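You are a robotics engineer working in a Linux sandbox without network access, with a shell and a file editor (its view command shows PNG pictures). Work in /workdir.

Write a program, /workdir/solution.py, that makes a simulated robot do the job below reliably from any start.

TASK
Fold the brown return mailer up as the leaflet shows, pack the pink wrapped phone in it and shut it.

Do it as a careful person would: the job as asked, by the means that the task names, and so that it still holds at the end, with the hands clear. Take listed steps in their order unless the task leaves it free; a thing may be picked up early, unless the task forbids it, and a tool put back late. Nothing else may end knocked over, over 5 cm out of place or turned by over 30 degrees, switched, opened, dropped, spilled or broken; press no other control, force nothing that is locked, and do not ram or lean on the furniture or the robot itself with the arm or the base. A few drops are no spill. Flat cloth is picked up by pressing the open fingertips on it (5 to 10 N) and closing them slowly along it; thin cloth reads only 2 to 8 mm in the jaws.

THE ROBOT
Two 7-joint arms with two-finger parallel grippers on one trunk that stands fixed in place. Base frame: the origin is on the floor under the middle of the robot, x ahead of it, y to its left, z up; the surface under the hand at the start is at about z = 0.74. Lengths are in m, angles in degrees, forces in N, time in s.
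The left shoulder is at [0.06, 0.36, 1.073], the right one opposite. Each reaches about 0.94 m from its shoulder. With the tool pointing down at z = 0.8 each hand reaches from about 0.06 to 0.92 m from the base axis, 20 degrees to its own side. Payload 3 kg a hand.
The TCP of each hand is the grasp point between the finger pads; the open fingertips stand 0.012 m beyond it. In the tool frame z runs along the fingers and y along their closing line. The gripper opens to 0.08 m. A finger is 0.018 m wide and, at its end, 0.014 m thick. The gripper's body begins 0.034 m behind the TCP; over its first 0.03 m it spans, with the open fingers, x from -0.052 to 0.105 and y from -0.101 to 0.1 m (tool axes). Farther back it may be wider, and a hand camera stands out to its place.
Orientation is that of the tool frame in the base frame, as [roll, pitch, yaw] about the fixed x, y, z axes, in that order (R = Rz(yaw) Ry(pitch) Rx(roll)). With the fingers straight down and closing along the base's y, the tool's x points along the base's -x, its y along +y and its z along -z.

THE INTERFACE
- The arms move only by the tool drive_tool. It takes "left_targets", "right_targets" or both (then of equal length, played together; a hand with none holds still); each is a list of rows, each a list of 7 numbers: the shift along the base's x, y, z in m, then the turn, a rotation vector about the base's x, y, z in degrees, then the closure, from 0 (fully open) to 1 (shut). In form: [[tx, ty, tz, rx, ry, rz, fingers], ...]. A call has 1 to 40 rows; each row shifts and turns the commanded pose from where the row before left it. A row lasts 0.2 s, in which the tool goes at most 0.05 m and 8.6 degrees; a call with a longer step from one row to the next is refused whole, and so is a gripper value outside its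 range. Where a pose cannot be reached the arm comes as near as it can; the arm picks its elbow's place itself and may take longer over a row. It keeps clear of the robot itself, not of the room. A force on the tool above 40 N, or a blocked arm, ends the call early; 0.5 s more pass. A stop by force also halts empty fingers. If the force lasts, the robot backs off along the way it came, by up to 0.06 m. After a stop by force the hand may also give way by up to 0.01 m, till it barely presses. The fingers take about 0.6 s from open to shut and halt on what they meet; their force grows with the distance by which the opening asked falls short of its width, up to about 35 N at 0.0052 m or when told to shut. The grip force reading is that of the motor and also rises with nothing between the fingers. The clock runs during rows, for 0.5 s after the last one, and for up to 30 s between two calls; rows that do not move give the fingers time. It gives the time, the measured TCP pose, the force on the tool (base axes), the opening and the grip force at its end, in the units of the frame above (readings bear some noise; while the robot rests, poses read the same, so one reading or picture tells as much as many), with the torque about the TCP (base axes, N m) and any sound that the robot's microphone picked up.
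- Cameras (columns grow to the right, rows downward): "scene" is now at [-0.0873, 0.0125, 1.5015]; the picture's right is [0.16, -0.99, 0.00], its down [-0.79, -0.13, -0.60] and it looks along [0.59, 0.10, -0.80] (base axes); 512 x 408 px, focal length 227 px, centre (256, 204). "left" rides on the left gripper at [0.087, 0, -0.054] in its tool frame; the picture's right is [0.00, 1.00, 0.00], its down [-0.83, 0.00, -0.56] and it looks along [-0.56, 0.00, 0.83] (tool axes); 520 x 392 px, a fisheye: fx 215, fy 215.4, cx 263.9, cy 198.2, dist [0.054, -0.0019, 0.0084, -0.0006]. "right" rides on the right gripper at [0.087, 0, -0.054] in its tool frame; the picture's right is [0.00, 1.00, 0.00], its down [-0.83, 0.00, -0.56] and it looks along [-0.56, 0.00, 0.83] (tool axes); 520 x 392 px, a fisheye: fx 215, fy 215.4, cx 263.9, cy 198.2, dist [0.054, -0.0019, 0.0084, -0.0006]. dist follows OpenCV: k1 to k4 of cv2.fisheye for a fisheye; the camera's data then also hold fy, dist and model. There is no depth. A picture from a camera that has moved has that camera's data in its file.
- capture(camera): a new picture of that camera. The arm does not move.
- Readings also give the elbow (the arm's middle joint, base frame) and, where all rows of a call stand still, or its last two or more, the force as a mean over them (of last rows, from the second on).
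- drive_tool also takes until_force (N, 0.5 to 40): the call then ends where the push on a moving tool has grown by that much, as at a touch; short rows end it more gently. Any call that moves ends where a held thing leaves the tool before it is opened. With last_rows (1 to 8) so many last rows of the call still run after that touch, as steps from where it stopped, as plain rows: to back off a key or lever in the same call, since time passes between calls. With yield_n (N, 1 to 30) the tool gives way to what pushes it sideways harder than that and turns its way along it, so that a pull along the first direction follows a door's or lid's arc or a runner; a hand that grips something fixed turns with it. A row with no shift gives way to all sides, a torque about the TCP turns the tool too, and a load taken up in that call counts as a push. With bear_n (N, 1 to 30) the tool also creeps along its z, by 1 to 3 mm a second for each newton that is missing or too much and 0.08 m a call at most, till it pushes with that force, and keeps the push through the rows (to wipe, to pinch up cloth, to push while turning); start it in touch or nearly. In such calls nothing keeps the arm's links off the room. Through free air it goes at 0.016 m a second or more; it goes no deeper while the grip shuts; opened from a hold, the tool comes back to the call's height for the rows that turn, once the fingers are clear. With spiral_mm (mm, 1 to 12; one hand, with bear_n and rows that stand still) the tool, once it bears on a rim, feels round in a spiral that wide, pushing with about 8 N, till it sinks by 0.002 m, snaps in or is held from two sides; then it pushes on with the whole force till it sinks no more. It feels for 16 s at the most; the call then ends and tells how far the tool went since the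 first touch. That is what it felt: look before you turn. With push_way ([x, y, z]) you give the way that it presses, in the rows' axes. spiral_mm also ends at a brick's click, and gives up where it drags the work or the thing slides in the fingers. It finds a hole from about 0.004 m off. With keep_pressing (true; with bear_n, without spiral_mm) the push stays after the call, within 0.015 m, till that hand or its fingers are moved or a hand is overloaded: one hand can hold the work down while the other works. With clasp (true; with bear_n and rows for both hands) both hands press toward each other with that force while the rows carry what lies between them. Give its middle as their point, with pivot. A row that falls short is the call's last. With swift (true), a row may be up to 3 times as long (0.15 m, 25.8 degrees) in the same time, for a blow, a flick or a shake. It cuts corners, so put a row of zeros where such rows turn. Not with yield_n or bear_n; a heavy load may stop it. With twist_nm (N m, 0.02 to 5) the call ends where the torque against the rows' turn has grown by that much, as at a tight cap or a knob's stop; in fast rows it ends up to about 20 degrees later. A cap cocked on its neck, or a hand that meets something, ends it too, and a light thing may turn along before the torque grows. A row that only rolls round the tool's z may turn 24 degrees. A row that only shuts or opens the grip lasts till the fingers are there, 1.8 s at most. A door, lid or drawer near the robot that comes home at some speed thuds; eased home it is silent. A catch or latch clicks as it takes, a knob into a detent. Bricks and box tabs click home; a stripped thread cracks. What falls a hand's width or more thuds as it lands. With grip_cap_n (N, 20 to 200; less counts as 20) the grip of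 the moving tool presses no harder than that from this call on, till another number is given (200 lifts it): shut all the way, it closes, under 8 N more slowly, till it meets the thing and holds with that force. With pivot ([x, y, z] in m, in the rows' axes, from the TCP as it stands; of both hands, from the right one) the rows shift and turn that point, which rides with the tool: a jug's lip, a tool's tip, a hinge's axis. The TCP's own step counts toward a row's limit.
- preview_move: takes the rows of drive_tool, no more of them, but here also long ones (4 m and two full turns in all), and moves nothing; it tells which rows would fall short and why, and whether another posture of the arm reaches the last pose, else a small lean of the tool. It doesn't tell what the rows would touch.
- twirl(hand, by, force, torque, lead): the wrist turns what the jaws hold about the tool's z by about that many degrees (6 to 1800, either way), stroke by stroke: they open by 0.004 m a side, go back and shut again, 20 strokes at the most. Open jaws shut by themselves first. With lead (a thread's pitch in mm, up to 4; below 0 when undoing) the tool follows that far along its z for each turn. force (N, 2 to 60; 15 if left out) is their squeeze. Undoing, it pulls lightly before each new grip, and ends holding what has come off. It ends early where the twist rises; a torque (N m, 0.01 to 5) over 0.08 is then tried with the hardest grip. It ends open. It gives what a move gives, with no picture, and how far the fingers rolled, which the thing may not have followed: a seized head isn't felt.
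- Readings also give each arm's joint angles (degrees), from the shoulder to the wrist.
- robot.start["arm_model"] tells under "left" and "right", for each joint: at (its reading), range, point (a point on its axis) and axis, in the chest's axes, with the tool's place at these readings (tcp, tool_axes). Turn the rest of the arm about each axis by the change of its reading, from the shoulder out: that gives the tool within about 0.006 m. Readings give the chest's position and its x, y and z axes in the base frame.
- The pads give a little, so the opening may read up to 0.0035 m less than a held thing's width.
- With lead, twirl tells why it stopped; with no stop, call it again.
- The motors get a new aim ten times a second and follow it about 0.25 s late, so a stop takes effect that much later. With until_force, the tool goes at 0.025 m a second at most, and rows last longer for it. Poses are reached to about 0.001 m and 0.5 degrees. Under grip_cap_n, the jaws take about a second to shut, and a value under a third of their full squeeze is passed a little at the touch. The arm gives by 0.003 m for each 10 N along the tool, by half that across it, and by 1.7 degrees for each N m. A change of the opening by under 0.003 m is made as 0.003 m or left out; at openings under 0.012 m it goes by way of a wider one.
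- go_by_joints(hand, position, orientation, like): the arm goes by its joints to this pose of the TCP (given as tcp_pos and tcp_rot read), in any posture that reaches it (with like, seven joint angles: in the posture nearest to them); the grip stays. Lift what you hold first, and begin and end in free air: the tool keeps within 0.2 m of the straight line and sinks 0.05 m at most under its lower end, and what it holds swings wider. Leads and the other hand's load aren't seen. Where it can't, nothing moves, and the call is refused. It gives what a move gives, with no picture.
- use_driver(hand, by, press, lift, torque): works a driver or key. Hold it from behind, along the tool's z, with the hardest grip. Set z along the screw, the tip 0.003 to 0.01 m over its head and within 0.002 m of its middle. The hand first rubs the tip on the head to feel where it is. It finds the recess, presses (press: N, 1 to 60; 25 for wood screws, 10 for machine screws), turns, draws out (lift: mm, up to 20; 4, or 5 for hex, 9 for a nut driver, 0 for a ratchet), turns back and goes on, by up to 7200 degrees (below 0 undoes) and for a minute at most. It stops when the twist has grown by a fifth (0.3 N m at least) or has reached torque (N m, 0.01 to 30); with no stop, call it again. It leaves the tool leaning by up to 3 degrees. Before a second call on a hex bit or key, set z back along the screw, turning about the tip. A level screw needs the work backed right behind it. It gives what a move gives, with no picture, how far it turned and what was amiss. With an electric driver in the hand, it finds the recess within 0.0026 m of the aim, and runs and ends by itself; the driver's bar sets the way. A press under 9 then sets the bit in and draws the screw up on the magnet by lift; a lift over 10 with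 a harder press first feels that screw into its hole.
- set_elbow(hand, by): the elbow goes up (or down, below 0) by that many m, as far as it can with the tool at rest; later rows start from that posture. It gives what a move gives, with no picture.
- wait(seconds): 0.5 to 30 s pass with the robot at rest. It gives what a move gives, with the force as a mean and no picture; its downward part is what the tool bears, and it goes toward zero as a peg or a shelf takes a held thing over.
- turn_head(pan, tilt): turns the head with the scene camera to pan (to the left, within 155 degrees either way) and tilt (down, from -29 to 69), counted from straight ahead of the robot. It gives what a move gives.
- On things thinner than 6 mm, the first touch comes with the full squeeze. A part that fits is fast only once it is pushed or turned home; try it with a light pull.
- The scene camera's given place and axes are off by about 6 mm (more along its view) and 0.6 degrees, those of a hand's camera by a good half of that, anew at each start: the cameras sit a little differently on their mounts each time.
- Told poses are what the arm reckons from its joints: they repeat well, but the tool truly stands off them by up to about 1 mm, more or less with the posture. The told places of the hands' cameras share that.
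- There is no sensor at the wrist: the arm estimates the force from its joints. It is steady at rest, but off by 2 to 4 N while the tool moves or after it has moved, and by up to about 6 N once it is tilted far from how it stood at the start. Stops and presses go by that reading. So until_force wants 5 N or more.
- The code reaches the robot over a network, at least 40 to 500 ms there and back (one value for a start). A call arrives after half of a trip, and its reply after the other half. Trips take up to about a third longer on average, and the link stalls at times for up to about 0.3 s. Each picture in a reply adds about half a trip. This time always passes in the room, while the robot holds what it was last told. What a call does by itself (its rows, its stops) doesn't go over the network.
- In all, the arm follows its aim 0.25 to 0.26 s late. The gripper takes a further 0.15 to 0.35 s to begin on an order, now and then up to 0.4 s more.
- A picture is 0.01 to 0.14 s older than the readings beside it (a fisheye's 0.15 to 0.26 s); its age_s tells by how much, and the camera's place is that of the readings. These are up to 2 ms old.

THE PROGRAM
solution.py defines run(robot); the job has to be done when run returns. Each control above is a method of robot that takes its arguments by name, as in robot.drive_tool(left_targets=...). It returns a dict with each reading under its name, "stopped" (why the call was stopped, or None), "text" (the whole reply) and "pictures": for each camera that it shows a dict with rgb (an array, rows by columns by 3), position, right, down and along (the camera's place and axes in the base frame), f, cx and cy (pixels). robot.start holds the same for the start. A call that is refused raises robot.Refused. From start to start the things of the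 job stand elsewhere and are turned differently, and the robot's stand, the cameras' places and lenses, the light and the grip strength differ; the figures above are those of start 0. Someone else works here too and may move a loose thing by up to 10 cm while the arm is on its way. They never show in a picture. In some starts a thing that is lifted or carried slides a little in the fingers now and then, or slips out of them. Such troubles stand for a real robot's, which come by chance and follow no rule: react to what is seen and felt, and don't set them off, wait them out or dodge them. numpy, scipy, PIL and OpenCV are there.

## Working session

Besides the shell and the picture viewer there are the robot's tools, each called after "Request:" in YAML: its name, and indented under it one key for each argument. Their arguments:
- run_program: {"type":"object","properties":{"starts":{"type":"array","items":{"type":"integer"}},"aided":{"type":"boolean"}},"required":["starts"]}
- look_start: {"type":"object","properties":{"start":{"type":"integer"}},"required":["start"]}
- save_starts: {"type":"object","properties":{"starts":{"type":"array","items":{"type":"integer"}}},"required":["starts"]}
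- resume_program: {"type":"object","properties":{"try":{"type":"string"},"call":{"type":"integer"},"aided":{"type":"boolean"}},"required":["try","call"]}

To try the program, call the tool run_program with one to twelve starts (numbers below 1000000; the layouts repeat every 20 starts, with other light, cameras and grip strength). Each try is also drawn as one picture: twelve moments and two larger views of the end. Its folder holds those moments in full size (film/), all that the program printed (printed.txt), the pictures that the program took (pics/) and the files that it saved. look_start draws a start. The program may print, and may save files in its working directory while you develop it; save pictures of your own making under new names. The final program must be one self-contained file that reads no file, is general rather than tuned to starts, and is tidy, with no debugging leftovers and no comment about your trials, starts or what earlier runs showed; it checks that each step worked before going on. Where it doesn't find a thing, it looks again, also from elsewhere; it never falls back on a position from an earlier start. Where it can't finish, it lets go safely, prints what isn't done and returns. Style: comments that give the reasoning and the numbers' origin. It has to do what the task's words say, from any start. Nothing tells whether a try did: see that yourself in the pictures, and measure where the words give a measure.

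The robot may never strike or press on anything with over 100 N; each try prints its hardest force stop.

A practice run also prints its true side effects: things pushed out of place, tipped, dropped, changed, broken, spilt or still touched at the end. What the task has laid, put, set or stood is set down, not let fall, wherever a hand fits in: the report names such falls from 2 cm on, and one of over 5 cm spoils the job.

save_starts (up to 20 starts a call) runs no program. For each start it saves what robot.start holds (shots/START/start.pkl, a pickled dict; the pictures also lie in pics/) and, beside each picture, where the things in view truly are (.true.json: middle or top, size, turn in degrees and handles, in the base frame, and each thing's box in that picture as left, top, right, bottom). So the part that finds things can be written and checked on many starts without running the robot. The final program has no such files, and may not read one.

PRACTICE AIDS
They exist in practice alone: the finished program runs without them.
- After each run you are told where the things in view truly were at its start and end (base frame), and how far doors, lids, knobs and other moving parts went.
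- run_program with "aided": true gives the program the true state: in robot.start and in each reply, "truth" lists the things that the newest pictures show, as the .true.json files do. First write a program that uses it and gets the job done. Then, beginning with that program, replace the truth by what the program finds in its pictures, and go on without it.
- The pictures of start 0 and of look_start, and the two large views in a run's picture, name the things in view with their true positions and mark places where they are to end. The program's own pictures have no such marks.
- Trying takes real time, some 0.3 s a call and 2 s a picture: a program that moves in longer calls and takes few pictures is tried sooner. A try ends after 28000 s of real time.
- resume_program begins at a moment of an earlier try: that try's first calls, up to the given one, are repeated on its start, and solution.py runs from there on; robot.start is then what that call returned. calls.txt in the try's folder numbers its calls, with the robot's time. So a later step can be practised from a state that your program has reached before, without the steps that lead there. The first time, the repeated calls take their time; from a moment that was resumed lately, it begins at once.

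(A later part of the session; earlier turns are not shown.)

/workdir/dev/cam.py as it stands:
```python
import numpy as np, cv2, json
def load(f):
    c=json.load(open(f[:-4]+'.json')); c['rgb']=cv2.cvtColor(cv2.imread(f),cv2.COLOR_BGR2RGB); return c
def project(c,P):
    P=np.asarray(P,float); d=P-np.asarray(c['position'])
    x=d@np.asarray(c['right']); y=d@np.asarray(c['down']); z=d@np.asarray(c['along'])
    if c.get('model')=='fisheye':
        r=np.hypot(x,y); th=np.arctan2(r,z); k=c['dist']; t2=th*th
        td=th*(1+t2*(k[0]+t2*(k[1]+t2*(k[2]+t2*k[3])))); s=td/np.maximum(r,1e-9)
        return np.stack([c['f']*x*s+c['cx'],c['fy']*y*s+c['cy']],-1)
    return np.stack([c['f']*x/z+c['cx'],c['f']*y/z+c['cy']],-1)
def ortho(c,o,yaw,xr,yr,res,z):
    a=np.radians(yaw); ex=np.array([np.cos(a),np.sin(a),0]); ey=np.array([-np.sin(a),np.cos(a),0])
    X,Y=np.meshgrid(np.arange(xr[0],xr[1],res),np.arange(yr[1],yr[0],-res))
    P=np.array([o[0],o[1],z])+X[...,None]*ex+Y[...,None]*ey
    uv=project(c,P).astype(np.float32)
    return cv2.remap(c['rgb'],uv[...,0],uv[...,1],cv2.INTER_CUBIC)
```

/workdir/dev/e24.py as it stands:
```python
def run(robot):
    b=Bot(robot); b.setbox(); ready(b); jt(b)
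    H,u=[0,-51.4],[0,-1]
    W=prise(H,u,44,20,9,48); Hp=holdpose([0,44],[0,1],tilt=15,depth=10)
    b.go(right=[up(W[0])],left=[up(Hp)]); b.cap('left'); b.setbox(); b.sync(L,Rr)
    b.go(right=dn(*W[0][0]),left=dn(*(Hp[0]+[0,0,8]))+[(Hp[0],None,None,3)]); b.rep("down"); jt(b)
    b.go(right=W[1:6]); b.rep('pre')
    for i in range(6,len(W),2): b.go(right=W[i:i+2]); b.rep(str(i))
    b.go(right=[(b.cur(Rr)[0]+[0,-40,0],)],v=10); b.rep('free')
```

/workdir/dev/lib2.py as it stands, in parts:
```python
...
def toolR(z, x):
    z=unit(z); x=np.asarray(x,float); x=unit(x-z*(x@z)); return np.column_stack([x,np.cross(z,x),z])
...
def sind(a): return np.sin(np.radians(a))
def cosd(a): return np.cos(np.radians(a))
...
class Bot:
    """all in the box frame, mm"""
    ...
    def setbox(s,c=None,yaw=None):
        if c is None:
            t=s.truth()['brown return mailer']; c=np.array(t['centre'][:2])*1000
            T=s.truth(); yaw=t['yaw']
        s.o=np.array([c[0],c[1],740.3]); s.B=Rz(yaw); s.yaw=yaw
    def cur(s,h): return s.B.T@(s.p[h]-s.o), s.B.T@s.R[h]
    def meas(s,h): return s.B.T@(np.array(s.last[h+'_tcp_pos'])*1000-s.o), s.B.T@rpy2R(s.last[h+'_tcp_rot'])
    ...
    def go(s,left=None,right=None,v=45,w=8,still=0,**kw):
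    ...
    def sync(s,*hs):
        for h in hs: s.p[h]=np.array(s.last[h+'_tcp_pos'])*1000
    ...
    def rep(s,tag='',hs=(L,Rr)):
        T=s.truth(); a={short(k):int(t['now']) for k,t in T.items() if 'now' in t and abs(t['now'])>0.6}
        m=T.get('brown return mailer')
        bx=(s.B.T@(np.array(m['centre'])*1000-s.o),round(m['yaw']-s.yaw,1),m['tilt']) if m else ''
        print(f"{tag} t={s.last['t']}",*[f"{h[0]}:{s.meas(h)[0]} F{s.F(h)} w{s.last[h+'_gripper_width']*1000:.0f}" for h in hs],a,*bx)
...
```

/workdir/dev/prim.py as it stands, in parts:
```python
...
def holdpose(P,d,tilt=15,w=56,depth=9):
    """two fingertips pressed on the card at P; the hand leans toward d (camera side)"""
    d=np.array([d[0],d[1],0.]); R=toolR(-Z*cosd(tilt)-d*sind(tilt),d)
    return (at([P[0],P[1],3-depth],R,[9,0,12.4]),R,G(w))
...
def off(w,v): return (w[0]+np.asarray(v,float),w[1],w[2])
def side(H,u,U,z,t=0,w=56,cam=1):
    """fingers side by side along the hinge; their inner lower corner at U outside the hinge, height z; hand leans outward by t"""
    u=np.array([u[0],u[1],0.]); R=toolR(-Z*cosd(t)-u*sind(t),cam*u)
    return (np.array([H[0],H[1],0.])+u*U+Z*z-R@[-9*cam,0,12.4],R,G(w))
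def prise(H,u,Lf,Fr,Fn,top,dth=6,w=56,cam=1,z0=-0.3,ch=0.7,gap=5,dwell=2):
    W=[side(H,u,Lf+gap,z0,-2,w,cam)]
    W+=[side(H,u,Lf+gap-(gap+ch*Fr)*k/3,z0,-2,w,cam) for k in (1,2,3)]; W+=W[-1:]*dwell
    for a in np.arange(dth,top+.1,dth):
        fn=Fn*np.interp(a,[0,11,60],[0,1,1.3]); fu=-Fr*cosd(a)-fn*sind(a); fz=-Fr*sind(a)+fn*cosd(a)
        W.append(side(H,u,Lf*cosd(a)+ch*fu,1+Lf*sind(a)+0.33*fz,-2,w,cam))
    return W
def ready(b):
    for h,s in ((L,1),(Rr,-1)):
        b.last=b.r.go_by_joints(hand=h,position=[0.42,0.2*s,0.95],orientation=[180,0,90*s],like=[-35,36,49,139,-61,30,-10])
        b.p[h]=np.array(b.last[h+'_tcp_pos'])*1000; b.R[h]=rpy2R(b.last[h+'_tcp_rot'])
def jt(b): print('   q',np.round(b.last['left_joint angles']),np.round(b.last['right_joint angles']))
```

Request:
run_program:
  starts: [17]
  aided: true

```text
start 17: the program ran to its end; ended at 11 s after 6 calls; force stops 0; side effects: return box is still touched; picture: runs/035_start17/film.png
truly, at the start (base frame, m): brown return mailer middle [0.426, 0.065, 0.741], turned -17.0 degrees; pink wrapped phone middle [0.539, -0.114, 0.751], turned 156.0 degrees; brown return mailer inside top [0.427, 0.068, 0.743], turned -17.0 degrees; red front shell middle [0.564, -0.318, 0.751], turned -90.0 degrees; white keypad middle [0.424, -0.318, 0.756], turned -90.0 degrees; brown return mailer right front ear middle [0.512, -0.038, 0.741], turned to -0.0 degrees (shut 90.0, open 0.0); green keypad board middle [0.564, -0.403, 0.754], turned -90.0 degrees; small display middle [0.424, -0.403, 0.755], turned -90.0 degrees; large parts board middle [0.507, -0.403, 0.746], turned -90.0 degrees; brown return mailer front wall middle [0.405, -0.006, 0.741], turned to 0.0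 degrees (shut 90.0, open 0.0); brown return mailer tuck flap middle [0.49, 0.27, 0.741], turned to -0.0 degrees (shut 90.0, open 0.0); brown return mailer right inner wall middle [0.586, 0.016, 0.741], turned to 0.0 degrees (shut 90.0, open 0.0); brown return mailer right wall top middle [0.562, 0.023, 0.741], turned to 0.0 degrees (shut 90.0, open 0.0); brown return mailer lid middle [0.469, 0.205, 0.741], turned to -0.0 degrees (shut 90.0, open 0.0); brown return mailer right outer wall middle [0.537, 0.03, 0.741], turned to -0.0 degrees (shut 90.0, open 0.0); brown return mailer left lid wing middle [0.376, 0.235, 0.741], turned to 0.0 degrees (shut 90.0, open 0.0)
truly, at the end (base frame, m): brown return mailer middle [0.426, 0.064, 0.741], turned -17.0 degrees; pink wrapped phone middle [0.539, -0.114, 0.751], turned 156.0 degrees; brown return mailer inside top [0.428, 0.068, 0.743], turned -17.0 degrees; brown return mailer front wall middle [0.405, -0.006, 0.742], turned to -0.0 degrees (shut 90.0, open 0.0); brown return mailer back wall middle [0.448, 0.135, 0.741], turned to 0.0 degrees (shut 90.0, open 0.0); brown return mailer lid middle [0.469, 0.205, 0.741], turned to -0.0 degrees (shut 90.0, open 0.0); brown return mailer left front ear middle [0.298, 0.028, 0.742], turned to 0.0 degrees (shut 90.0, open 0.0); brown return mailer left back ear middle [0.341, 0.167, 0.741], turned to 0.0 degrees (shut 90.0, open 0.0); brown return mailer right front ear middle [0.512, -0.038, 0.742], turned to -0.0 degrees (shut 90.0, open 0.0); brown return mailer right back ear middle [0.555, 0.101, 0.741], turned to 0.0 degrees (shut 90.0, open 0.0); brown return mailer left outer wall middle [0.315, 0.099, 0.742], turned to 0.0 degrees (shut 90.0, open 0.0); brown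 return mailer right outer wall middle [0.537, 0.03, 0.742], turned to 0.0 degrees (shut 90.0, open 0.0); brown return mailer left lid wing middle [0.376, 0.235, 0.741], turned to 0.0 degrees (shut 90.0, open 0.0); brown return mailer right lid wing middle [0.563, 0.177, 0.741], turned to 0.0 degrees (shut 90.0, open 0.0); brown return mailer left wall top middle [0.291, 0.106, 0.742], turned to -0.0 degrees (shut 90.0, open 0.0); brown return mailer right wall top middle [0.562, 0.023, 0.742], turned to -0.0 degrees (shut 90.0, open 0.0)
truly, parts that move: brown return mailer right front ear turns from 90 (shut) to 0 (open) degrees: -0 at the start, -0 to -0 on the way, -0 at the end; brown return mailer front wall turns from 90 (shut) to 0 (open) degrees: 0 at the start, 0 to 0 on the way, -0 at the end; brown return mailer tuck flap turns from 90 (shut) to 0 (open) degrees: -0 at the start, -0 to -0 on the way, -0 at the end; brown return mailer right inner wall turns from 90 (shut) to 0 (open) degrees: 0 at the start, 0 to 0 on the way, 0 at the end; brown return mailer right wall top turns from 90 (shut) to 0 (open) degrees: 0 at the start, 0 to 0 on the way, -0 at the end; brown return mailer lid turns from 90 (shut) to 0 (open) degrees: -0 at the start, -0 to -0 on the way, -0 at the end; brown return mailer right outer wall turns from 90 (shut) to 0 (open) degrees: -0 at the start, -0 to -0 on the way, 0 at the end; brown return mailer left lid wing turns from 90 (shut) to 0 (open) degrees: 0 at the start, 0 to 0 on the way, 0 at the end
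   q [ 25. -15.  -2. 155.  -1.  40. -66.] [ 24. -15.   0. 156.   0.  40. -66.]
down t=10.5 l:[ 0.5 38.6 16.6] F[-6.9  0.2 24.7] w56 r:[  -0.5 -108.9   12.5] F[ 1.   0.6 -0.4] w56 {} [ 0.3 -1.   0.7] 0.0 0
   q [  20.   26.   15.  142.   42.   11. -115.] [ 38.  27.   5. 140. -11.  15. -20.]
   !! ['right hand out of reach, approached as far as the arm can: row 1 (row 1: the arm would meet the other arm; short by 0.006 m and 0.0 degrees)']
STOPPED None
```

```bash
cd /workdir; cat > dev/e25.py <<'E'
def run(robot):
    b=Bot(robot); b.setbox([426,65],-17.)
    H,u=[0,-51.4],[0,-1]
    W=prise(H,u,44,20,9,48); Hp=holdpose([0,44],[0,1],tilt=15,depth=10)
    b.go(right=[off(W[0],[0,-60,100])],left=[off(Hp,[0,60,100])]); jt(b)
    for by in (-0.05,-0.05):
      for h in (L,Rr):
        b.last=robot.set_elbow(hand=h,by=by); print(h,b.last[h+'_elbow'],b.last['t'],b.last['text'].split('\n')[-1][:200])
      jt(b)
    b.go(right=[off(W[0],[0,0,20])],left=[off(Hp,[0,0,20])]); jt(b)
    b.go(right=[off(W[0],[0,-100,120])],left=[off(Hp,[0,100,120])]); jt(b)
    b.go(right=[off(W[0],[0,0,20])],left=[off(Hp,[0,0,20])]); jt(b)
    b.go(right=[off(W[0],[0,45,20])],v=5); jt(b); b.rep()
E
cat dev/lib2.py dev/prim.py dev/e25.py > solution.py
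```

```text
(no output)
```

Request:
resume_program:
  try: "035_start17"
  call: 2

```text
start 17: the program ran to its end; ended at 22 s after 9 calls; force stops 0; side effects: none; picture: runs/036_start17/film.png
truly, at the start (base frame, m): brown return mailer middle [0.426, 0.065, 0.741], turned -17.0 degrees; pink wrapped phone middle [0.539, -0.114, 0.751], turned 156.0 degrees; brown return mailer inside top [0.427, 0.068, 0.743], turned -17.0 degrees; red front shell middle [0.564, -0.318, 0.751], turned -90.0 degrees; white keypad middle [0.424, -0.318, 0.756], turned -90.0 degrees; brown return mailer right front ear middle [0.512, -0.038, 0.741], turned to -0.0 degrees (shut 90.0, open 0.0); green keypad board middle [0.564, -0.403, 0.754], turned -90.0 degrees; small display middle [0.424, -0.403, 0.755], turned -90.0 degrees; large parts board middle [0.507, -0.403, 0.746], turned -90.0 degrees; brown return mailer front wall middle [0.405, -0.006, 0.741], turned to 0.0 degrees (shut 90.0, open 0.0); brown return mailer tuck flap middle [0.49, 0.27, 0.741], turned to -0.0 degrees (shut 90.0, open 0.0); brown return mailer right inner wall middle [0.586, 0.016, 0.741], turned to 0.0 degrees (shut 90.0, open 0.0); brown return mailer right wall top middle [0.562, 0.023, 0.741], turned to 0.0 degrees (shut 90.0, open 0.0); brown return mailer lid middle [0.469, 0.205, 0.741], turned to -0.0 degrees (shut 90.0, open 0.0); brown return mailer right outer wall middle [0.537, 0.03, 0.741], turned to -0.0 degrees (shut 90.0, open 0.0); brown return mailer left lid wing middle [0.376, 0.235, 0.741], turned to 0.0 degrees (shut 90.0, open 0.0)
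truly, at the end (base frame, m): brown return mailer middle [0.426, 0.065, 0.741], turned -17.0 degrees; pink wrapped phone middle [0.539, -0.114, 0.751], turned 156.0 degrees; brown return mailer inside top [0.427, 0.068, 0.743], turned -17.0 degrees; brown return mailer back wall middle [0.448, 0.135, 0.741], turned to -0.0 degrees (shut 90.0, open 0.0); brown return mailer front wall middle [0.405, -0.006, 0.741], turned to 0.0 degrees (shut 90.0, open 0.0); brown return mailer lid middle [0.469, 0.205, 0.741], turned to -0.0 degrees (shut 90.0, open 0.0); brown return mailer left back ear middle [0.341, 0.167, 0.741], turned to 0.0 degrees (shut 90.0, open 0.0); brown return mailer right back ear middle [0.555, 0.101, 0.741], turned to 0.0 degrees (shut 90.0, open 0.0); brown return mailer right front ear middle [0.512, -0.038, 0.741], turned to -0.0 degrees (shut 90.0, open 0.0); brown return mailer left front ear middle [0.298, 0.028, 0.741], turned to -0.0 degrees (shut 90.0, open 0.0); brown return mailer left outer wall middle [0.315, 0.099, 0.741], turned to -0.0 degrees (shut 90.0, open 0.0); brown return mailer right outer wall middle [0.537, 0.03, 0.741], turned to -0.0 degrees (shut 90.0, open 0.0); brown return mailer left lid wing middle [0.376, 0.235, 0.741], turned to 0.0 degrees (shut 90.0, open 0.0); brown return mailer left wall top middle [0.291, 0.106, 0.741], turned to -0.0 degrees (shut 90.0, open 0.0); brown return mailer right lid wing middle [0.563, 0.177, 0.741], turned to 0.0 degrees (shut 90.0, open 0.0); brown return mailer right wall top middle [0.562, 0.023, 0.741], turned to 0.0 degrees (shut 90.0, open 0.0)
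truly, parts that move: brown return mailer right front ear turns from 90 (shut) to 0 (open) degrees: -0 at the start, -0 to -0 on the way, -0 at the end; brown return mailer front wall turns from 90 (shut) to 0 (open) degrees: 0 at the start, 0 to 0 on the way, 0 at the end; brown return mailer tuck flap turns from 90 (shut) to 0 (open) degrees: -0 at the start, -0 to -0 on the way, -0 at the end; brown return mailer right inner wall turns from 90 (shut) to 0 (open) degrees: 0 at the start, 0 to 0 on the way, 0 at the end; brown return mailer right wall top turns from 90 (shut) to 0 (open) degrees: 0 at the start, 0 to 0 on the way, 0 at the end; brown return mailer lid turns from 90 (shut) to 0 (open) degrees: -0 at the start, -0 to -0 on the way, -0 at the end; brown return mailer right outer wall turns from 90 (shut) to 0 (open) degrees: -0 at the start, -0 to -0 on the way, -0 at the end; brown return mailer left lid wing turns from 90 (shut) to 0 (open) degrees: 0 at the start, 0 to 0 on the way, 0 at the end
   q [  30.    8.   -4.  147.   37.   26. -114.] [ 28.   4.  11. 153.  -5.  25. -29.]
left [0.098, 0.152, 1.3218] 9.1 head pan, tilt: [-2.8, 54.7]
right [0.243, -0.435, 1.3331] 11.7 head pan, tilt: [-2.8, 54.7]
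   q [ 102.   34.  -74.  143.   72.   51. -135.] [-46.  32.  79. 149. -55.  41.   6.]
left [0.0721, 0.106, 1.2779] 12.8 head pan, tilt: [-2.8, 54.7]
right [0.2711, -0.4799, 1.2909] 14.0 head pan, tilt: [-2.8, 54.7]
   q [ 106.   47.  -79.  142.   80.   62. -138.] [-49.  44.  82. 147. -66.  51.  12.]
   q [  22.   24.   13.  142.   44.   13. -116.] [-26.  52.  62. 135. -75.  48.  20.]
   q [  16.    5.    4.  148.   31.   30. -114.] [-63.  43.  91. 154. -64.  51.   8.]
   q [  21.   24.   14.  142.   43.   13. -115.] [-25.  51.  61. 135. -74.  47.  19.]
   !! ['right hand out of reach, approached as far as the arm can: row 2 (row 2: the arm would meet the other arm; short by 0.005 m and 0.0 degrees)']
STOPPED None
```

```bash
cd /workdir; cat > dev/e25.py <<'E'
def run(robot):
    b=Bot(robot); b.setbox([426,65],-17.)
    H,u=[0,-51.4],[0,-1]
    W=prise(H,u,44,20,9,48); Hp=holdpose([0,44],[0,1],tilt=15,depth=10)
    b.setbox([420,0],0.)
    Y=np.array([0,1.,0])
    b.go(left=[([0,150,160],toolR(-Z*cosd(20)+Y*sind(20),Y))],right=[([0,-150,160],toolR(-Z*cosd(20)-Y*sind(20),-Y))]); jt(b)
    for h in (L,Rr):
        b.last=robot.set_elbow(hand=h,by=-0.05); print(h,b.last[h+'_elbow'],b.last['t'])
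    jt(b)
    b.setbox([426,65],-17.)
    b.go(right=[off(W[0],[0,0,20])],left=[off(Hp,[0,0,20])]); jt(b)
    b.go(right=[off(W[0],[0,-100,120])],left=[off(Hp,[0,100,120])]); jt(b)
    b.go(right=[off(W[0],[0,0,20])],left=[off(Hp,[0,0,20])]); jt(b)
    b.go(right=[off(W[0],[0,45,20])],v=5); jt(b); b.rep()
E
cat dev/lib2.py dev/prim.py dev/e25.py > solution.py
```

```text
(no output)
```

Request:
resume_program:
  try: "035_start17"
  call: 2

```text
start 17: the program ran to its end; ended at 19 s after 7 calls; force stops 0; side effects: none; picture: runs/037_start17/film.png
truly, at the start (base frame, m): brown return mailer middle [0.426, 0.065, 0.741], turned -17.0 degrees; pink wrapped phone middle [0.539, -0.114, 0.751], turned 156.0 degrees; brown return mailer inside top [0.427, 0.068, 0.743], turned -17.0 degrees; red front shell middle [0.564, -0.318, 0.751], turned -90.0 degrees; white keypad middle [0.424, -0.318, 0.756], turned -90.0 degrees; brown return mailer right front ear middle [0.512, -0.038, 0.741], turned to -0.0 degrees (shut 90.0, open 0.0); green keypad board middle [0.564, -0.403, 0.754], turned -90.0 degrees; small display middle [0.424, -0.403, 0.755], turned -90.0 degrees; large parts board middle [0.507, -0.403, 0.746], turned -90.0 degrees; brown return mailer front wall middle [0.405, -0.006, 0.741], turned to 0.0 degrees (shut 90.0, open 0.0); brown return mailer tuck flap middle [0.49, 0.27, 0.741], turned to -0.0 degrees (shut 90.0, open 0.0); brown return mailer right inner wall middle [0.586, 0.016, 0.741], turned to 0.0 degrees (shut 90.0, open 0.0); brown return mailer right wall top middle [0.562, 0.023, 0.741], turned to 0.0 degrees (shut 90.0, open 0.0); brown return mailer lid middle [0.469, 0.205, 0.741], turned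 to -0.0 degrees (shut 90.0, open 0.0); brown return mailer right outer wall middle [0.537, 0.03, 0.741], turned to -0.0 degrees (shut 90.0, open 0.0); brown return mailer left lid wing middle [0.376, 0.235, 0.741], turned to 0.0 degrees (shut 90.0, open 0.0)
truly, at the end (base frame, m): brown return mailer middle [0.426, 0.065, 0.741], turned -17.0 degrees; pink wrapped phone middle [0.539, -0.114, 0.751], turned 156.0 degrees; brown return mailer inside top [0.427, 0.068, 0.743], turned -17.0 degrees; brown return mailer front wall middle [0.405, -0.006, 0.741], turned to 0.0 degrees (shut 90.0, open 0.0); brown return mailer back wall middle [0.448, 0.135, 0.741], turned to -0.0 degrees (shut 90.0, open 0.0); brown return mailer lid middle [0.469, 0.205, 0.741], turned to -0.0 degrees (shut 90.0, open 0.0); brown return mailer right front ear middle [0.512, -0.038, 0.741], turned to -0.0 degrees (shut 90.0, open 0.0); brown return mailer left front ear middle [0.298, 0.028, 0.741], turned to -0.0 degrees (shut 90.0, open 0.0); brown return mailer left back ear middle [0.341, 0.167, 0.741], turned to 0.0 degrees (shut 90.0, open 0.0); brown return mailer right back ear middle [0.555, 0.101, 0.741], turned to 0.0 degrees (shut 90.0, open 0.0); brown return mailer left outer wall middle [0.315, 0.099, 0.741], turned to -0.0 degrees (shut 90.0, open 0.0); brown return mailer right outer wall middle [0.537, 0.03, 0.741], turned to -0.0 degrees (shut 90.0, open 0.0); brown return mailer left lid wing middle [0.376, 0.235, 0.741], turned to 0.0 degrees (shut 90.0, open 0.0); brown return mailer left wall top middle [0.291, 0.106, 0.741], turned to -0.0 degrees (shut 90.0, open 0.0); brown return mailer right lid wing middle [0.563, 0.177, 0.741], turned to 0.0 degrees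 (shut 90.0, open 0.0); brown return mailer right wall top middle [0.562, 0.023, 0.741], turned to 0.0 degrees (shut 90.0, open 0.0)
truly, parts that move: brown return mailer right front ear turns from 90 (shut) to 0 (open) degrees: -0 at the start, -0 to -0 on the way, -0 at the end; brown return mailer front wall turns from 90 (shut) to 0 (open) degrees: 0 at the start, 0 to 0 on the way, 0 at the end; brown return mailer tuck flap turns from 90 (shut) to 0 (open) degrees: -0 at the start, -0 to -0 on the way, -0 at the end; brown return mailer right inner wall turns from 90 (shut) to 0 (open) degrees: 0 at the start, 0 to 0 on the way, 0 at the end; brown return mailer right wall top turns from 90 (shut) to 0 (open) degrees: 0 at the start, 0 to 0 on the way, 0 at the end; brown return mailer lid turns from 90 (shut) to 0 (open) degrees: -0 at the start, -0 to -0 on the way, -0 at the end; brown return mailer right outer wall turns from 90 (shut) to 0 (open) degrees: -0 at the start, -0 to -0 on the way, -0 at the end; brown return mailer left lid wing turns from 90 (shut) to 0 (open) degrees: 0 at the start, 0 to 0 on the way, 0 at the end
   q [ 26.   1.   9. 144. -22.  48. -38.] [ 24.   1.  11. 144. -22.  49. -38.]
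left [0.235, 0.4479, 1.3338] 9.5
right [0.2298, -0.4409, 1.3402] 12.3
   q [-52.  34.  88. 141. -54.  68. -15.] [-52.  32.  88. 141. -53.  67. -16.]
   q [-45.  60.  61. 138. -78.  36. -31.] [-22.  47.  58. 135. -70.  42.  18.]
   q [-72.  54.  81. 145. -60.  46. -51.] [-64.  35.  92. 155. -57.  45.   4.]
   q [-44.  59.  60. 138. -77.  35. -31.] [-20.  45.  56. 135. -68.  41.  17.]
   q [-45.  59.  60. 138. -77.  35. -31.] [-14.  49.  56. 128. -67.  45.  17.]
 t=19.2 l:[ 0.1 39.1 27.7] F[-1.8  0.7 -1. ] w56 r:[  0.1 -64.   32.2] F[ 0.4  0.  -1.3] w56 {}
```

```bash
cd /workdir; python3 - <<'E'
s=open('dev/prim.py').read()
i=s.index('def ready(b)'); j=s.index('def jt(b)')
s=s[:i]+'''def ready(b):
    o,B=b.o,b.B; b.o=np.array([420,0,740.3]); b.B=np.eye(3); Y=np.array([0,1.,0])
    b.go(left=[([0,150,180],toolR(-Z*cosd(20)+Y*sind(20),Y))],right=[([0,-150,180],toolR(-Z*cosd(20)-Y*sind(20),-Y))])
    for h in (L,Rr): b.last=b.r.set_elbow(hand=h,by=-0.04)
    b.o,b.B=o,B
'''+s[j:]
open('dev/prim.py','w').write(s)
E
cat dev/lib2.py dev/prim.py dev/e24.py > solution.py
```

```text
(no output)
```

Request:
run_program:
  starts: [17]
  aided: true

```text
start 17: the program ran to its end; ended at 16 s after 7 calls; force stops 1, the hardest at 40 N; side effects: return box is still touched; picture: runs/038_start17/film.png
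truly, at the start (base frame, m): brown return mailer middle [0.426, 0.065, 0.741], turned -17.0 degrees; pink wrapped phone middle [0.539, -0.114, 0.751], turned 156.0 degrees; brown return mailer inside top [0.427, 0.068, 0.743], turned -17.0 degrees; red front shell middle [0.564, -0.318, 0.751], turned -90.0 degrees; white keypad middle [0.424, -0.318, 0.756], turned -90.0 degrees; brown return mailer right front ear middle [0.512, -0.038, 0.741], turned to -0.0 degrees (shut 90.0, open 0.0); green keypad board middle [0.564, -0.403, 0.754], turned -90.0 degrees; small display middle [0.424, -0.403, 0.755], turned -90.0 degrees; large parts board middle [0.507, -0.403, 0.746], turned -90.0 degrees; brown return mailer front wall middle [0.405, -0.006, 0.741], turned to 0.0 degrees (shut 90.0, open 0.0); brown return mailer tuck flap middle [0.49, 0.27, 0.741], turned to -0.0 degrees (shut 90.0, open 0.0); brown return mailer right inner wall middle [0.586, 0.016, 0.741], turned to 0.0 degrees (shut 90.0, open 0.0); brown return mailer right wall top middle [0.562, 0.023, 0.741], turned to 0.0 degrees (shut 90.0, open 0.0); brown return mailer lid middle [0.469, 0.205, 0.741], turned to -0.0 degrees (shut 90.0, open 0.0); brown return mailer right outer wall middle [0.537, 0.03, 0.741], turned to -0.0 degrees (shut 90.0, open 0.0); brown return mailer left lid wing middle [0.376, 0.235, 0.741], turned to 0.0 degrees (shut 90.0, open 0.0)
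truly, at the end (base frame, m): brown return mailer middle [0.429, 0.07, 0.741], turned -17.0 degrees; pink wrapped phone middle [0.539, -0.114, 0.751], turned 156.0 degrees; brown return mailer inside top [0.431, 0.074, 0.743], turned -17.0 degrees; brown return mailer front wall middle [0.408, 0.0, 0.742], turned to 0.0 degrees (shut 90.0, open 0.0); brown return mailer back wall middle [0.451, 0.141, 0.742], turned to 0.0 degrees (shut 90.0, open 0.0); brown return mailer lid middle [0.473, 0.21, 0.742], turned to -0.0 degrees (shut 90.0, open 0.0); brown return mailer left front ear middle [0.301, 0.034, 0.742], turned to 0.0 degrees (shut 90.0, open 0.0); brown return mailer left back ear middle [0.344, 0.173, 0.742], turned to 0.0 degrees (shut 90.0, open 0.0); brown return mailer left outer wall middle [0.319, 0.105, 0.742], turned to 0.1 degrees (shut 90.0, open 0.0); brown return mailer right front ear middle [0.515, -0.032, 0.742], turned to 0.0 degrees (shut 90.0, open 0.0); brown return mailer right back ear middle [0.558, 0.107, 0.742], turned to 0.0 degrees (shut 90.0, open 0.0); brown return mailer right outer wall middle [0.54, 0.036, 0.742], turned to 0.0 degrees (shut 90.0, open 0.0); brown return mailer left wall top middle [0.294, 0.112, 0.742], turned to 0.0 degrees (shut 90.0, open 0.0); brown return mailer right wall top middle [0.565, 0.028, 0.742], turned to -0.0 degrees (shut 90.0, open 0.0); brown return mailer left lid wing middle [0.38, 0.241, 0.742], turned to 0.0 degrees (shut 90.0, open 0.0); brown return mailer right lid wing middle [0.567, 0.183, 0.742], turned to 0.0 degrees (shut 90.0, open 0.0)
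truly, parts that move: brown return mailer right front ear turns from 90 (shut) to 0 (open) degrees: -0 at the start, -0 to -0 on the way, 0 at the end; brown return mailer front wall turns from 90 (shut) to 0 (open) degrees: 0 at the start, 0 to 0 on the way, 0 at the end; brown return mailer tuck flap turns from 90 (shut) to 0 (open) degrees: -0 at the start, -0 to -0 on the way, -0 at the end; brown return mailer right inner wall turns from 90 (shut) to 0 (open) degrees: 0 at the start, 0 to 0 on the way, 0 at the end; brown return mailer right wall top turns from 90 (shut) to 0 (open) degrees: 0 at the start, 0 to 0 on the way, -0 at the end; brown return mailer lid turns from 90 (shut) to 0 (open) degrees: -0 at the start, -0 to -0 on the way, -0 at the end; brown return mailer right outer wall turns from 90 (shut) to 0 (open) degrees: -0 at the start, -0 to -0 on the way, 0 at the end; brown return mailer left lid wing turns from 90 (shut) to 0 (open) degrees: 0 at the start, 0 to 0 on the way, 0 at the end
   q [-50. -27.  87. 144.  14.  50. -66.] [124. -28. -87. 141. -49.  67. -19.]
down t=14.6 l:[ 0.  38.3 16.7] F[-6.6  1.1 27.9] w56 r:[  -0.7 -109.    12.6] F[ 0.1  1.2 -0.8] w56 {} [ 0.3 -1.   0.7] 0.0 0
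   q [-17.  36.  38. 142. -38.  10. -54.] [ 155.  -56. -120.  133.  -79.   49.   22.]
   !! ['stopped in row 3 (left hand): the force on the tool passed its limit at 40 N (the readings are from after the stop); the commanded pose is now the measured one']
STOPPED stopped in row 3 (left hand): the force on the tool passed its limit at 40 N (the readings are from after the stop); the commanded pose is now the measured one
```

```bash
cd /workdir; python3 - <<'E'
s=open('dev/prim.py').read()
i=s.index('def ready(b)'); j=s.index('def jt(b)')
s=s[:i]+'''def ready(b):
    Y=np.array([0,1.,0])
    for h,s in ((L,1),(Rr,-1)):
        R=toolR(-Z*cosd(20)+s*Y*sind(20),s*Y); R=toolR(-Z*cosd(20)-s*Y*sind(-20)*-1,s*Y) if 0 else toolR(-Z*cosd(20)+s*Y*sind(20),s*Y)
        b.last=b.r.go_by_joints(hand=h,position=[0.46,0.15*s,0.92],orientation=[float(x) for x in Rot.from_matrix(R).as_euler('xyz',degrees=True)],like=[10,10,20,140,-30,48,-38])
        q=b.last[h+'_joint angles']
        b.last=b.r.set_elbow(hand=h,by=-0.05); print(h,np.round(q),b.last[h+'_elbow'])
        b.p[h]=np.array(b.last[h+'_tcp_pos'])*1000; b.R[h]=R
'''+s[j:]
open('dev/prim.py','w').write(s)
E
sed -i 's/depth=10/depth=7.5/; s/+\[0,0,8\]/+[0,0,6]/; s/44,20,9,48/44,18,9,48/' dev/e24.py; cat dev/lib2.py dev/prim.py dev/e24.py > solution.py
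```

```text
(no output)
```

Request:
run_program:
  starts: [17]
  aided: true

```text
start 17: the program ran to its end; ended at 15 s after 8 calls; force stops 1, the hardest at 40 N; side effects: return box is still touched; picture: runs/039_start17/film.png
truly, at the start (base frame, m): brown return mailer middle [0.426, 0.065, 0.741], turned -17.0 degrees; pink wrapped phone middle [0.539, -0.114, 0.751], turned 156.0 degrees; brown return mailer inside top [0.427, 0.068, 0.743], turned -17.0 degrees; red front shell middle [0.564, -0.318, 0.751], turned -90.0 degrees; white keypad middle [0.424, -0.318, 0.756], turned -90.0 degrees; brown return mailer right front ear middle [0.512, -0.038, 0.741], turned to -0.0 degrees (shut 90.0, open 0.0); green keypad board middle [0.564, -0.403, 0.754], turned -90.0 degrees; small display middle [0.424, -0.403, 0.755], turned -90.0 degrees; large parts board middle [0.507, -0.403, 0.746], turned -90.0 degrees; brown return mailer front wall middle [0.405, -0.006, 0.741], turned to 0.0 degrees (shut 90.0, open 0.0); brown return mailer tuck flap middle [0.49, 0.27, 0.741], turned to -0.0 degrees (shut 90.0, open 0.0); brown return mailer right inner wall middle [0.586, 0.016, 0.741], turned to 0.0 degrees (shut 90.0, open 0.0); brown return mailer right wall top middle [0.562, 0.023, 0.741], turned to 0.0 degrees (shut 90.0, open 0.0); brown return mailer lid middle [0.469, 0.205, 0.741], turned to -0.0 degrees (shut 90.0, open 0.0); brown return mailer right outer wall middle [0.537, 0.03, 0.741], turned to -0.0 degrees (shut 90.0, open 0.0); brown return mailer left lid wing middle [0.376, 0.235, 0.741], turned to 0.0 degrees (shut 90.0, open 0.0)
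truly, at the end (base frame, m): brown return mailer middle [0.428, 0.069, 0.742], turned -17.0 degrees; pink wrapped phone middle [0.539, -0.114, 0.751], turned 156.0 degrees; brown return mailer inside top [0.43, 0.073, 0.743], turned -17.0 degrees; brown return mailer front wall middle [0.407, -0.001, 0.742], turned to 0.0 degrees (shut 90.0, open 0.0); brown return mailer back wall middle [0.45, 0.14, 0.742], turned to 0.0 degrees (shut 90.0, open 0.0); brown return mailer lid middle [0.471, 0.209, 0.742], turned to -0.0 degrees (shut 90.0, open 0.0); brown return mailer left front ear middle [0.3, 0.032, 0.742], turned to 0.0 degrees (shut 90.0, open 0.0); brown return mailer right front ear middle [0.515, -0.033, 0.742], turned to 0.0 degrees (shut 90.0, open 0.0); brown return mailer left back ear middle [0.342, 0.171, 0.742], turned to 0.0 degrees (shut 90.0, open 0.0); brown return mailer right back ear middle [0.557, 0.106, 0.742], turned to 0.0 degrees (shut 90.0, open 0.0); brown return mailer left outer wall middle [0.317, 0.103, 0.742], turned to 0.1 degrees (shut 90.0, open 0.0); brown return mailer right outer wall middle [0.54, 0.036, 0.742], turned to 0.0 degrees (shut 90.0, open 0.0); brown return mailer left wall top middle [0.293, 0.11, 0.742], turned to -0.0 degrees (shut 90.0, open 0.0); brown return mailer right wall top middle [0.564, 0.028, 0.742], turned to -0.0 degrees (shut 90.0, open 0.0); brown return mailer left lid wing middle [0.378, 0.239, 0.742], turned to 0.0 degrees (shut 90.0, open 0.0); brown return mailer right lid wing middle [0.565, 0.183, 0.742], turned to 0.0 degrees (shut 90.0, open 0.0)
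truly, parts that move: brown return mailer right front ear turns from 90 (shut) to 0 (open) degrees: -0 at the start, -0 to -0 on the way, 0 at the end; brown return mailer front wall turns from 90 (shut) to 0 (open) degrees: 0 at the start, 0 to 0 on the way, 0 at the end; brown return mailer tuck flap turns from 90 (shut) to 0 (open) degrees: -0 at the start, -0 to -0 on the way, -0 at the end; brown return mailer right inner wall turns from 90 (shut) to 0 (open) degrees: 0 at the start, 0 to 0 on the way, 0 at the end; brown return mailer right wall top turns from 90 (shut) to 0 (open) degrees: 0 at the start, 0 to 0 on the way, -0 at the end; brown return mailer lid turns from 90 (shut) to 0 (open) degrees: -0 at the start, -0 to -0 on the way, -0 at the end; brown return mailer right outer wall turns from 90 (shut) to 0 (open) degrees: -0 at the start, -0 to -0 on the way, 0 at the end; brown return mailer left lid wing turns from 90 (shut) to 0 (open) degrees: 0 at the start, 0 to 0 on the way, 0 at the end
left [ 17.   4.  16. 138. -23.  53. -41.] [0.238, 0.4419, 1.3341]
right [ 20.   3.  12. 138. -22.  53. -41.] [0.2419, -0.4459, 1.33]
   q [-50.  33.  85. 135. -52.  70. -20.] [-49.  34.  86. 134. -53.  71. -19.]
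down t=13.8 l:[-0.1 38.9 16.7] F[-4.   0.7 20.5] w56 r:[   0.4 -109.6   12.9] F[-0.6  0.6 -1.1] w56 {} [ 0.3 -1.   0.7] 0.0 0
   q [-43.  59.  58. 137. -78.  34. -30.] [-20.  49.  55. 134. -74.  42.  19.]
   !! ['stopped in row 4 (right hand): the force on the tool passed its limit at 40 N (the readings are from after the stop); the commanded pose is now the measured one']
STOPPED stopped in row 4 (right hand): the force on the tool passed its limit at 40 N (the readings are from after the stop); the commanded pose is now the measured one
```

```bash
cd /workdir; cat > dev/e26.py <<'E'
def run(robot):
    b=Bot(robot); b.setbox([426.3,64],-17.)
    H,u=np.array([0,-51.4]),np.array([0,-1.,0]); way=[float(x) for x in b.B@-u]
    b.R[Rr]=b.B@side(H,u,44,0,-2)[1]; b.R[L]=b.B@holdpose([0,44],[0,1],tilt=15,depth=7.5)[1]
    b.go(right=[side(H,u,45,-0.3,-2)],v=2,still=3,bear_n=16,push_way=way); b.rep('pre')
    p=b.meas(Rr)[0]; b.sync(Rr); p=b.cur(Rr)[0]
    W=[(p+u*44*(cosd(a)-1)+Z*(44*sind(a)+min(a,11)*0.3),) for a in np.arange(6,49,6)]
    b.go(right=W[:3],bear_n=16,push_way=way); b.rep('18')
    b.go(right=W[3:],bear_n=18,push_way=way); b.rep('48')
    b.sync(Rr); b.go(right=[(b.cur(Rr)[0]+[0,-30,0],)],v=10); b.rep('free')
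E
cat dev/lib2.py dev/prim.py dev/e26.py > solution.py; cat runs/039_start17/calls.txt
```

```text
1 2.0 s go_by_joints
2 4.3 s set_elbow
3 6.5 s go_by_joints
4 9.1 s set_elbow
5 10.7 s drive_tool
6 10.7 s capture
7 13.8 s drive_tool
8 15.1 s drive_tool
```

Request:
resume_program:
  try: "039_start17"
  call: 7
  aided: true

```text
start 17: the program ran to its end; ended at 19 s after 4 calls; force stops 0; side effects: return box is still touched; picture: runs/040_start17/film.png
truly, at the start (base frame, m): brown return mailer middle [0.426, 0.065, 0.741], turned -17.0 degrees; pink wrapped phone middle [0.539, -0.114, 0.751], turned 156.0 degrees; brown return mailer inside top [0.427, 0.068, 0.743], turned -17.0 degrees; red front shell middle [0.564, -0.318, 0.751], turned -90.0 degrees; white keypad middle [0.424, -0.318, 0.756], turned -90.0 degrees; brown return mailer right front ear middle [0.512, -0.038, 0.741], turned to -0.0 degrees (shut 90.0, open 0.0); green keypad board middle [0.564, -0.403, 0.754], turned -90.0 degrees; small display middle [0.424, -0.403, 0.755], turned -90.0 degrees; large parts board middle [0.507, -0.403, 0.746], turned -90.0 degrees; brown return mailer front wall middle [0.405, -0.006, 0.741], turned to 0.0 degrees (shut 90.0, open 0.0); brown return mailer tuck flap middle [0.49, 0.27, 0.741], turned to -0.0 degrees (shut 90.0, open 0.0); brown return mailer right inner wall middle [0.586, 0.016, 0.741], turned to 0.0 degrees (shut 90.0, open 0.0); brown return mailer right wall top middle [0.562, 0.023, 0.741], turned to 0.0 degrees (shut 90.0, open 0.0); brown return mailer lid middle [0.469, 0.205, 0.741], turned to -0.0 degrees (shut 90.0, open 0.0); brown return mailer right outer wall middle [0.537, 0.03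, 0.741], turned to -0.0 degrees (shut 90.0, open 0.0); brown return mailer left lid wing middle [0.376, 0.235, 0.741], turned to 0.0 degrees (shut 90.0, open 0.0)
truly, at the end (base frame, m): brown return mailer middle [0.427, 0.066, 0.741], turned -17.0 degrees; pink wrapped phone middle [0.539, -0.114, 0.751], turned 156.0 degrees; brown return mailer inside top [0.428, 0.07, 0.743], turned -17.0 degrees; brown return mailer back wall middle [0.449, 0.137, 0.742], turned to 0.4 degrees (shut 90.0, open 0.0); brown return mailer front wall middle [0.406, -0.004, 0.742], turned to 0.6 degrees (shut 90.0, open 0.0); brown return mailer lid middle [0.47, 0.206, 0.742], turned to 0.2 degrees (shut 90.0, open 0.0); brown return mailer left back ear middle [0.341, 0.168, 0.742], turned to 0.0 degrees (shut 90.0, open 0.0); brown return mailer right back ear middle [0.555, 0.103, 0.742], turned to 0.0 degrees (shut 90.0, open 0.0); brown return mailer left outer wall middle [0.316, 0.1, 0.742], turned to 0.3 degrees (shut 90.0, open 0.0); brown return mailer left front ear middle [0.299, 0.029, 0.742], turned to -0.0 degrees (shut 90.0, open 0.0); brown return mailer right front ear middle [0.513, -0.036, 0.742], turned to -0.0 degrees (shut 90.0, open 0.0); brown return mailer right outer wall middle [0.538, 0.032, 0.742], turned to 0.2 degrees (shut 90.0, open 0.0); brown return mailer left wall top middle [0.292, 0.107, 0.742], turned to -0.0 degrees (shut 90.0, open 0.0); brown return mailer left lid wing middle [0.377, 0.236, 0.742], turned to 0.0 degrees (shut 90.0, open 0.0); brown return mailer right lid wing middle [0.564, 0.179, 0.742], turned to 0.0 degrees (shut 90.0, open 0.0); brown return mailer right wall top middle [0.563, 0.025, 0.742], turned to -0.0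 degrees (shut 90.0, open 0.0)
truly, parts that move: brown return mailer right front ear turns from 90 (shut) to 0 (open) degrees: -0 at the start, -0 to -0 on the way, -0 at the end; brown return mailer front wall turns from 90 (shut) to 0 (open) degrees: 0 at the start, 0 to 0.6 on the way, 0.6 at the end; brown return mailer tuck flap turns from 90 (shut) to 0 (open) degrees: -0 at the start, -0 to -0 on the way, -0 at the end; brown return mailer right inner wall turns from 90 (shut) to 0 (open) degrees: 0 at the start, 0 to 0 on the way, 0 at the end; brown return mailer right wall top turns from 90 (shut) to 0 (open) degrees: 0 at the start, 0 to 0 on the way, -0 at the end; brown return mailer lid turns from 90 (shut) to 0 (open) degrees: -0 at the start, -0 to 0.2 on the way, 0.2 at the end; brown return mailer right outer wall turns from 90 (shut) to 0 (open) degrees: -0 at the start, -0 to 0.2 on the way, 0.2 at the end; brown return mailer left lid wing turns from 90 (shut) to 0 (open) degrees: 0 at the start, 0 to 0 on the way, 0 at the end
pre t=15.4 l:[-0.4 40.7 16.6] F[-3.2  2.5 20.5] w56 r:[  -0.1 -103.    12.7] F[ -0.7 -15.8   6.4] w56 {} [0.4 1.2 0.7] 0.0 0
18 t=16.6 l:[-0.3 41.2 16.6] F[-2.  3. 20.] w56 r:[ -0.6 -95.5  28.5] F[ 0.3  0.1 -0.4] w56 {} [0.1 2.1 0.7] 0.0 0
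48 t=18.2 l:[-0.2 41.1 16.6] F[-2.2  3.5 20.3] w56 r:[ -0.5 -60.2  48.3] F[ 0.4 -0.8 -1.7] w56 {} [0.1 2.1 0.7] 0.0 0
free t=19.4 l:[-0.2 41.1 16.6] F[-2.3  4.  20.6] w56 r:[  0.2 -89.9  48. ] F[ 0.4  0.7 -0.9] w56 {} [0.1 2.1 0.7] 0.0 0
```

```bash
cd /workdir; cat > tmp/o.py <<'E'
import sys; sys.path.insert(0,'dev')
from cam import *
ims=[]
for s in map(int,sys.argv[1:]):
    c=load(f'shots/{s}/pics/000_scene.png')
    im=ortho(c,(0,0),-90,(-0.65,0.45),(0.05,0.95),0.0035,0.7403)[...,::-1].copy()
    for x in np.arange(0.2,0.9,0.1): cv2.line(im,(0,int((0.95-x)/0.0035)),(8,int((0.95-x)/0.0035)),(0,0,255),1)
    cv2.line(im,(int(.65/.0035),245),(int(.65/.0035),257),(0,0,255),1)
    cv2.putText(im,str(s),(12,14),0,0.5,(0,255,255),1); ims.append(im)
cv2.imwrite('tmp/a.png',np.vstack([np.hstack(ims[i:i+4]) for i in range(0,len(ims),4)]))
E
python3 tmp/o.py 0 1 2 3 4 5 6 7 8 9 10 11 12 13 14 15 16 17 18 19
```

```text
(no output)
```

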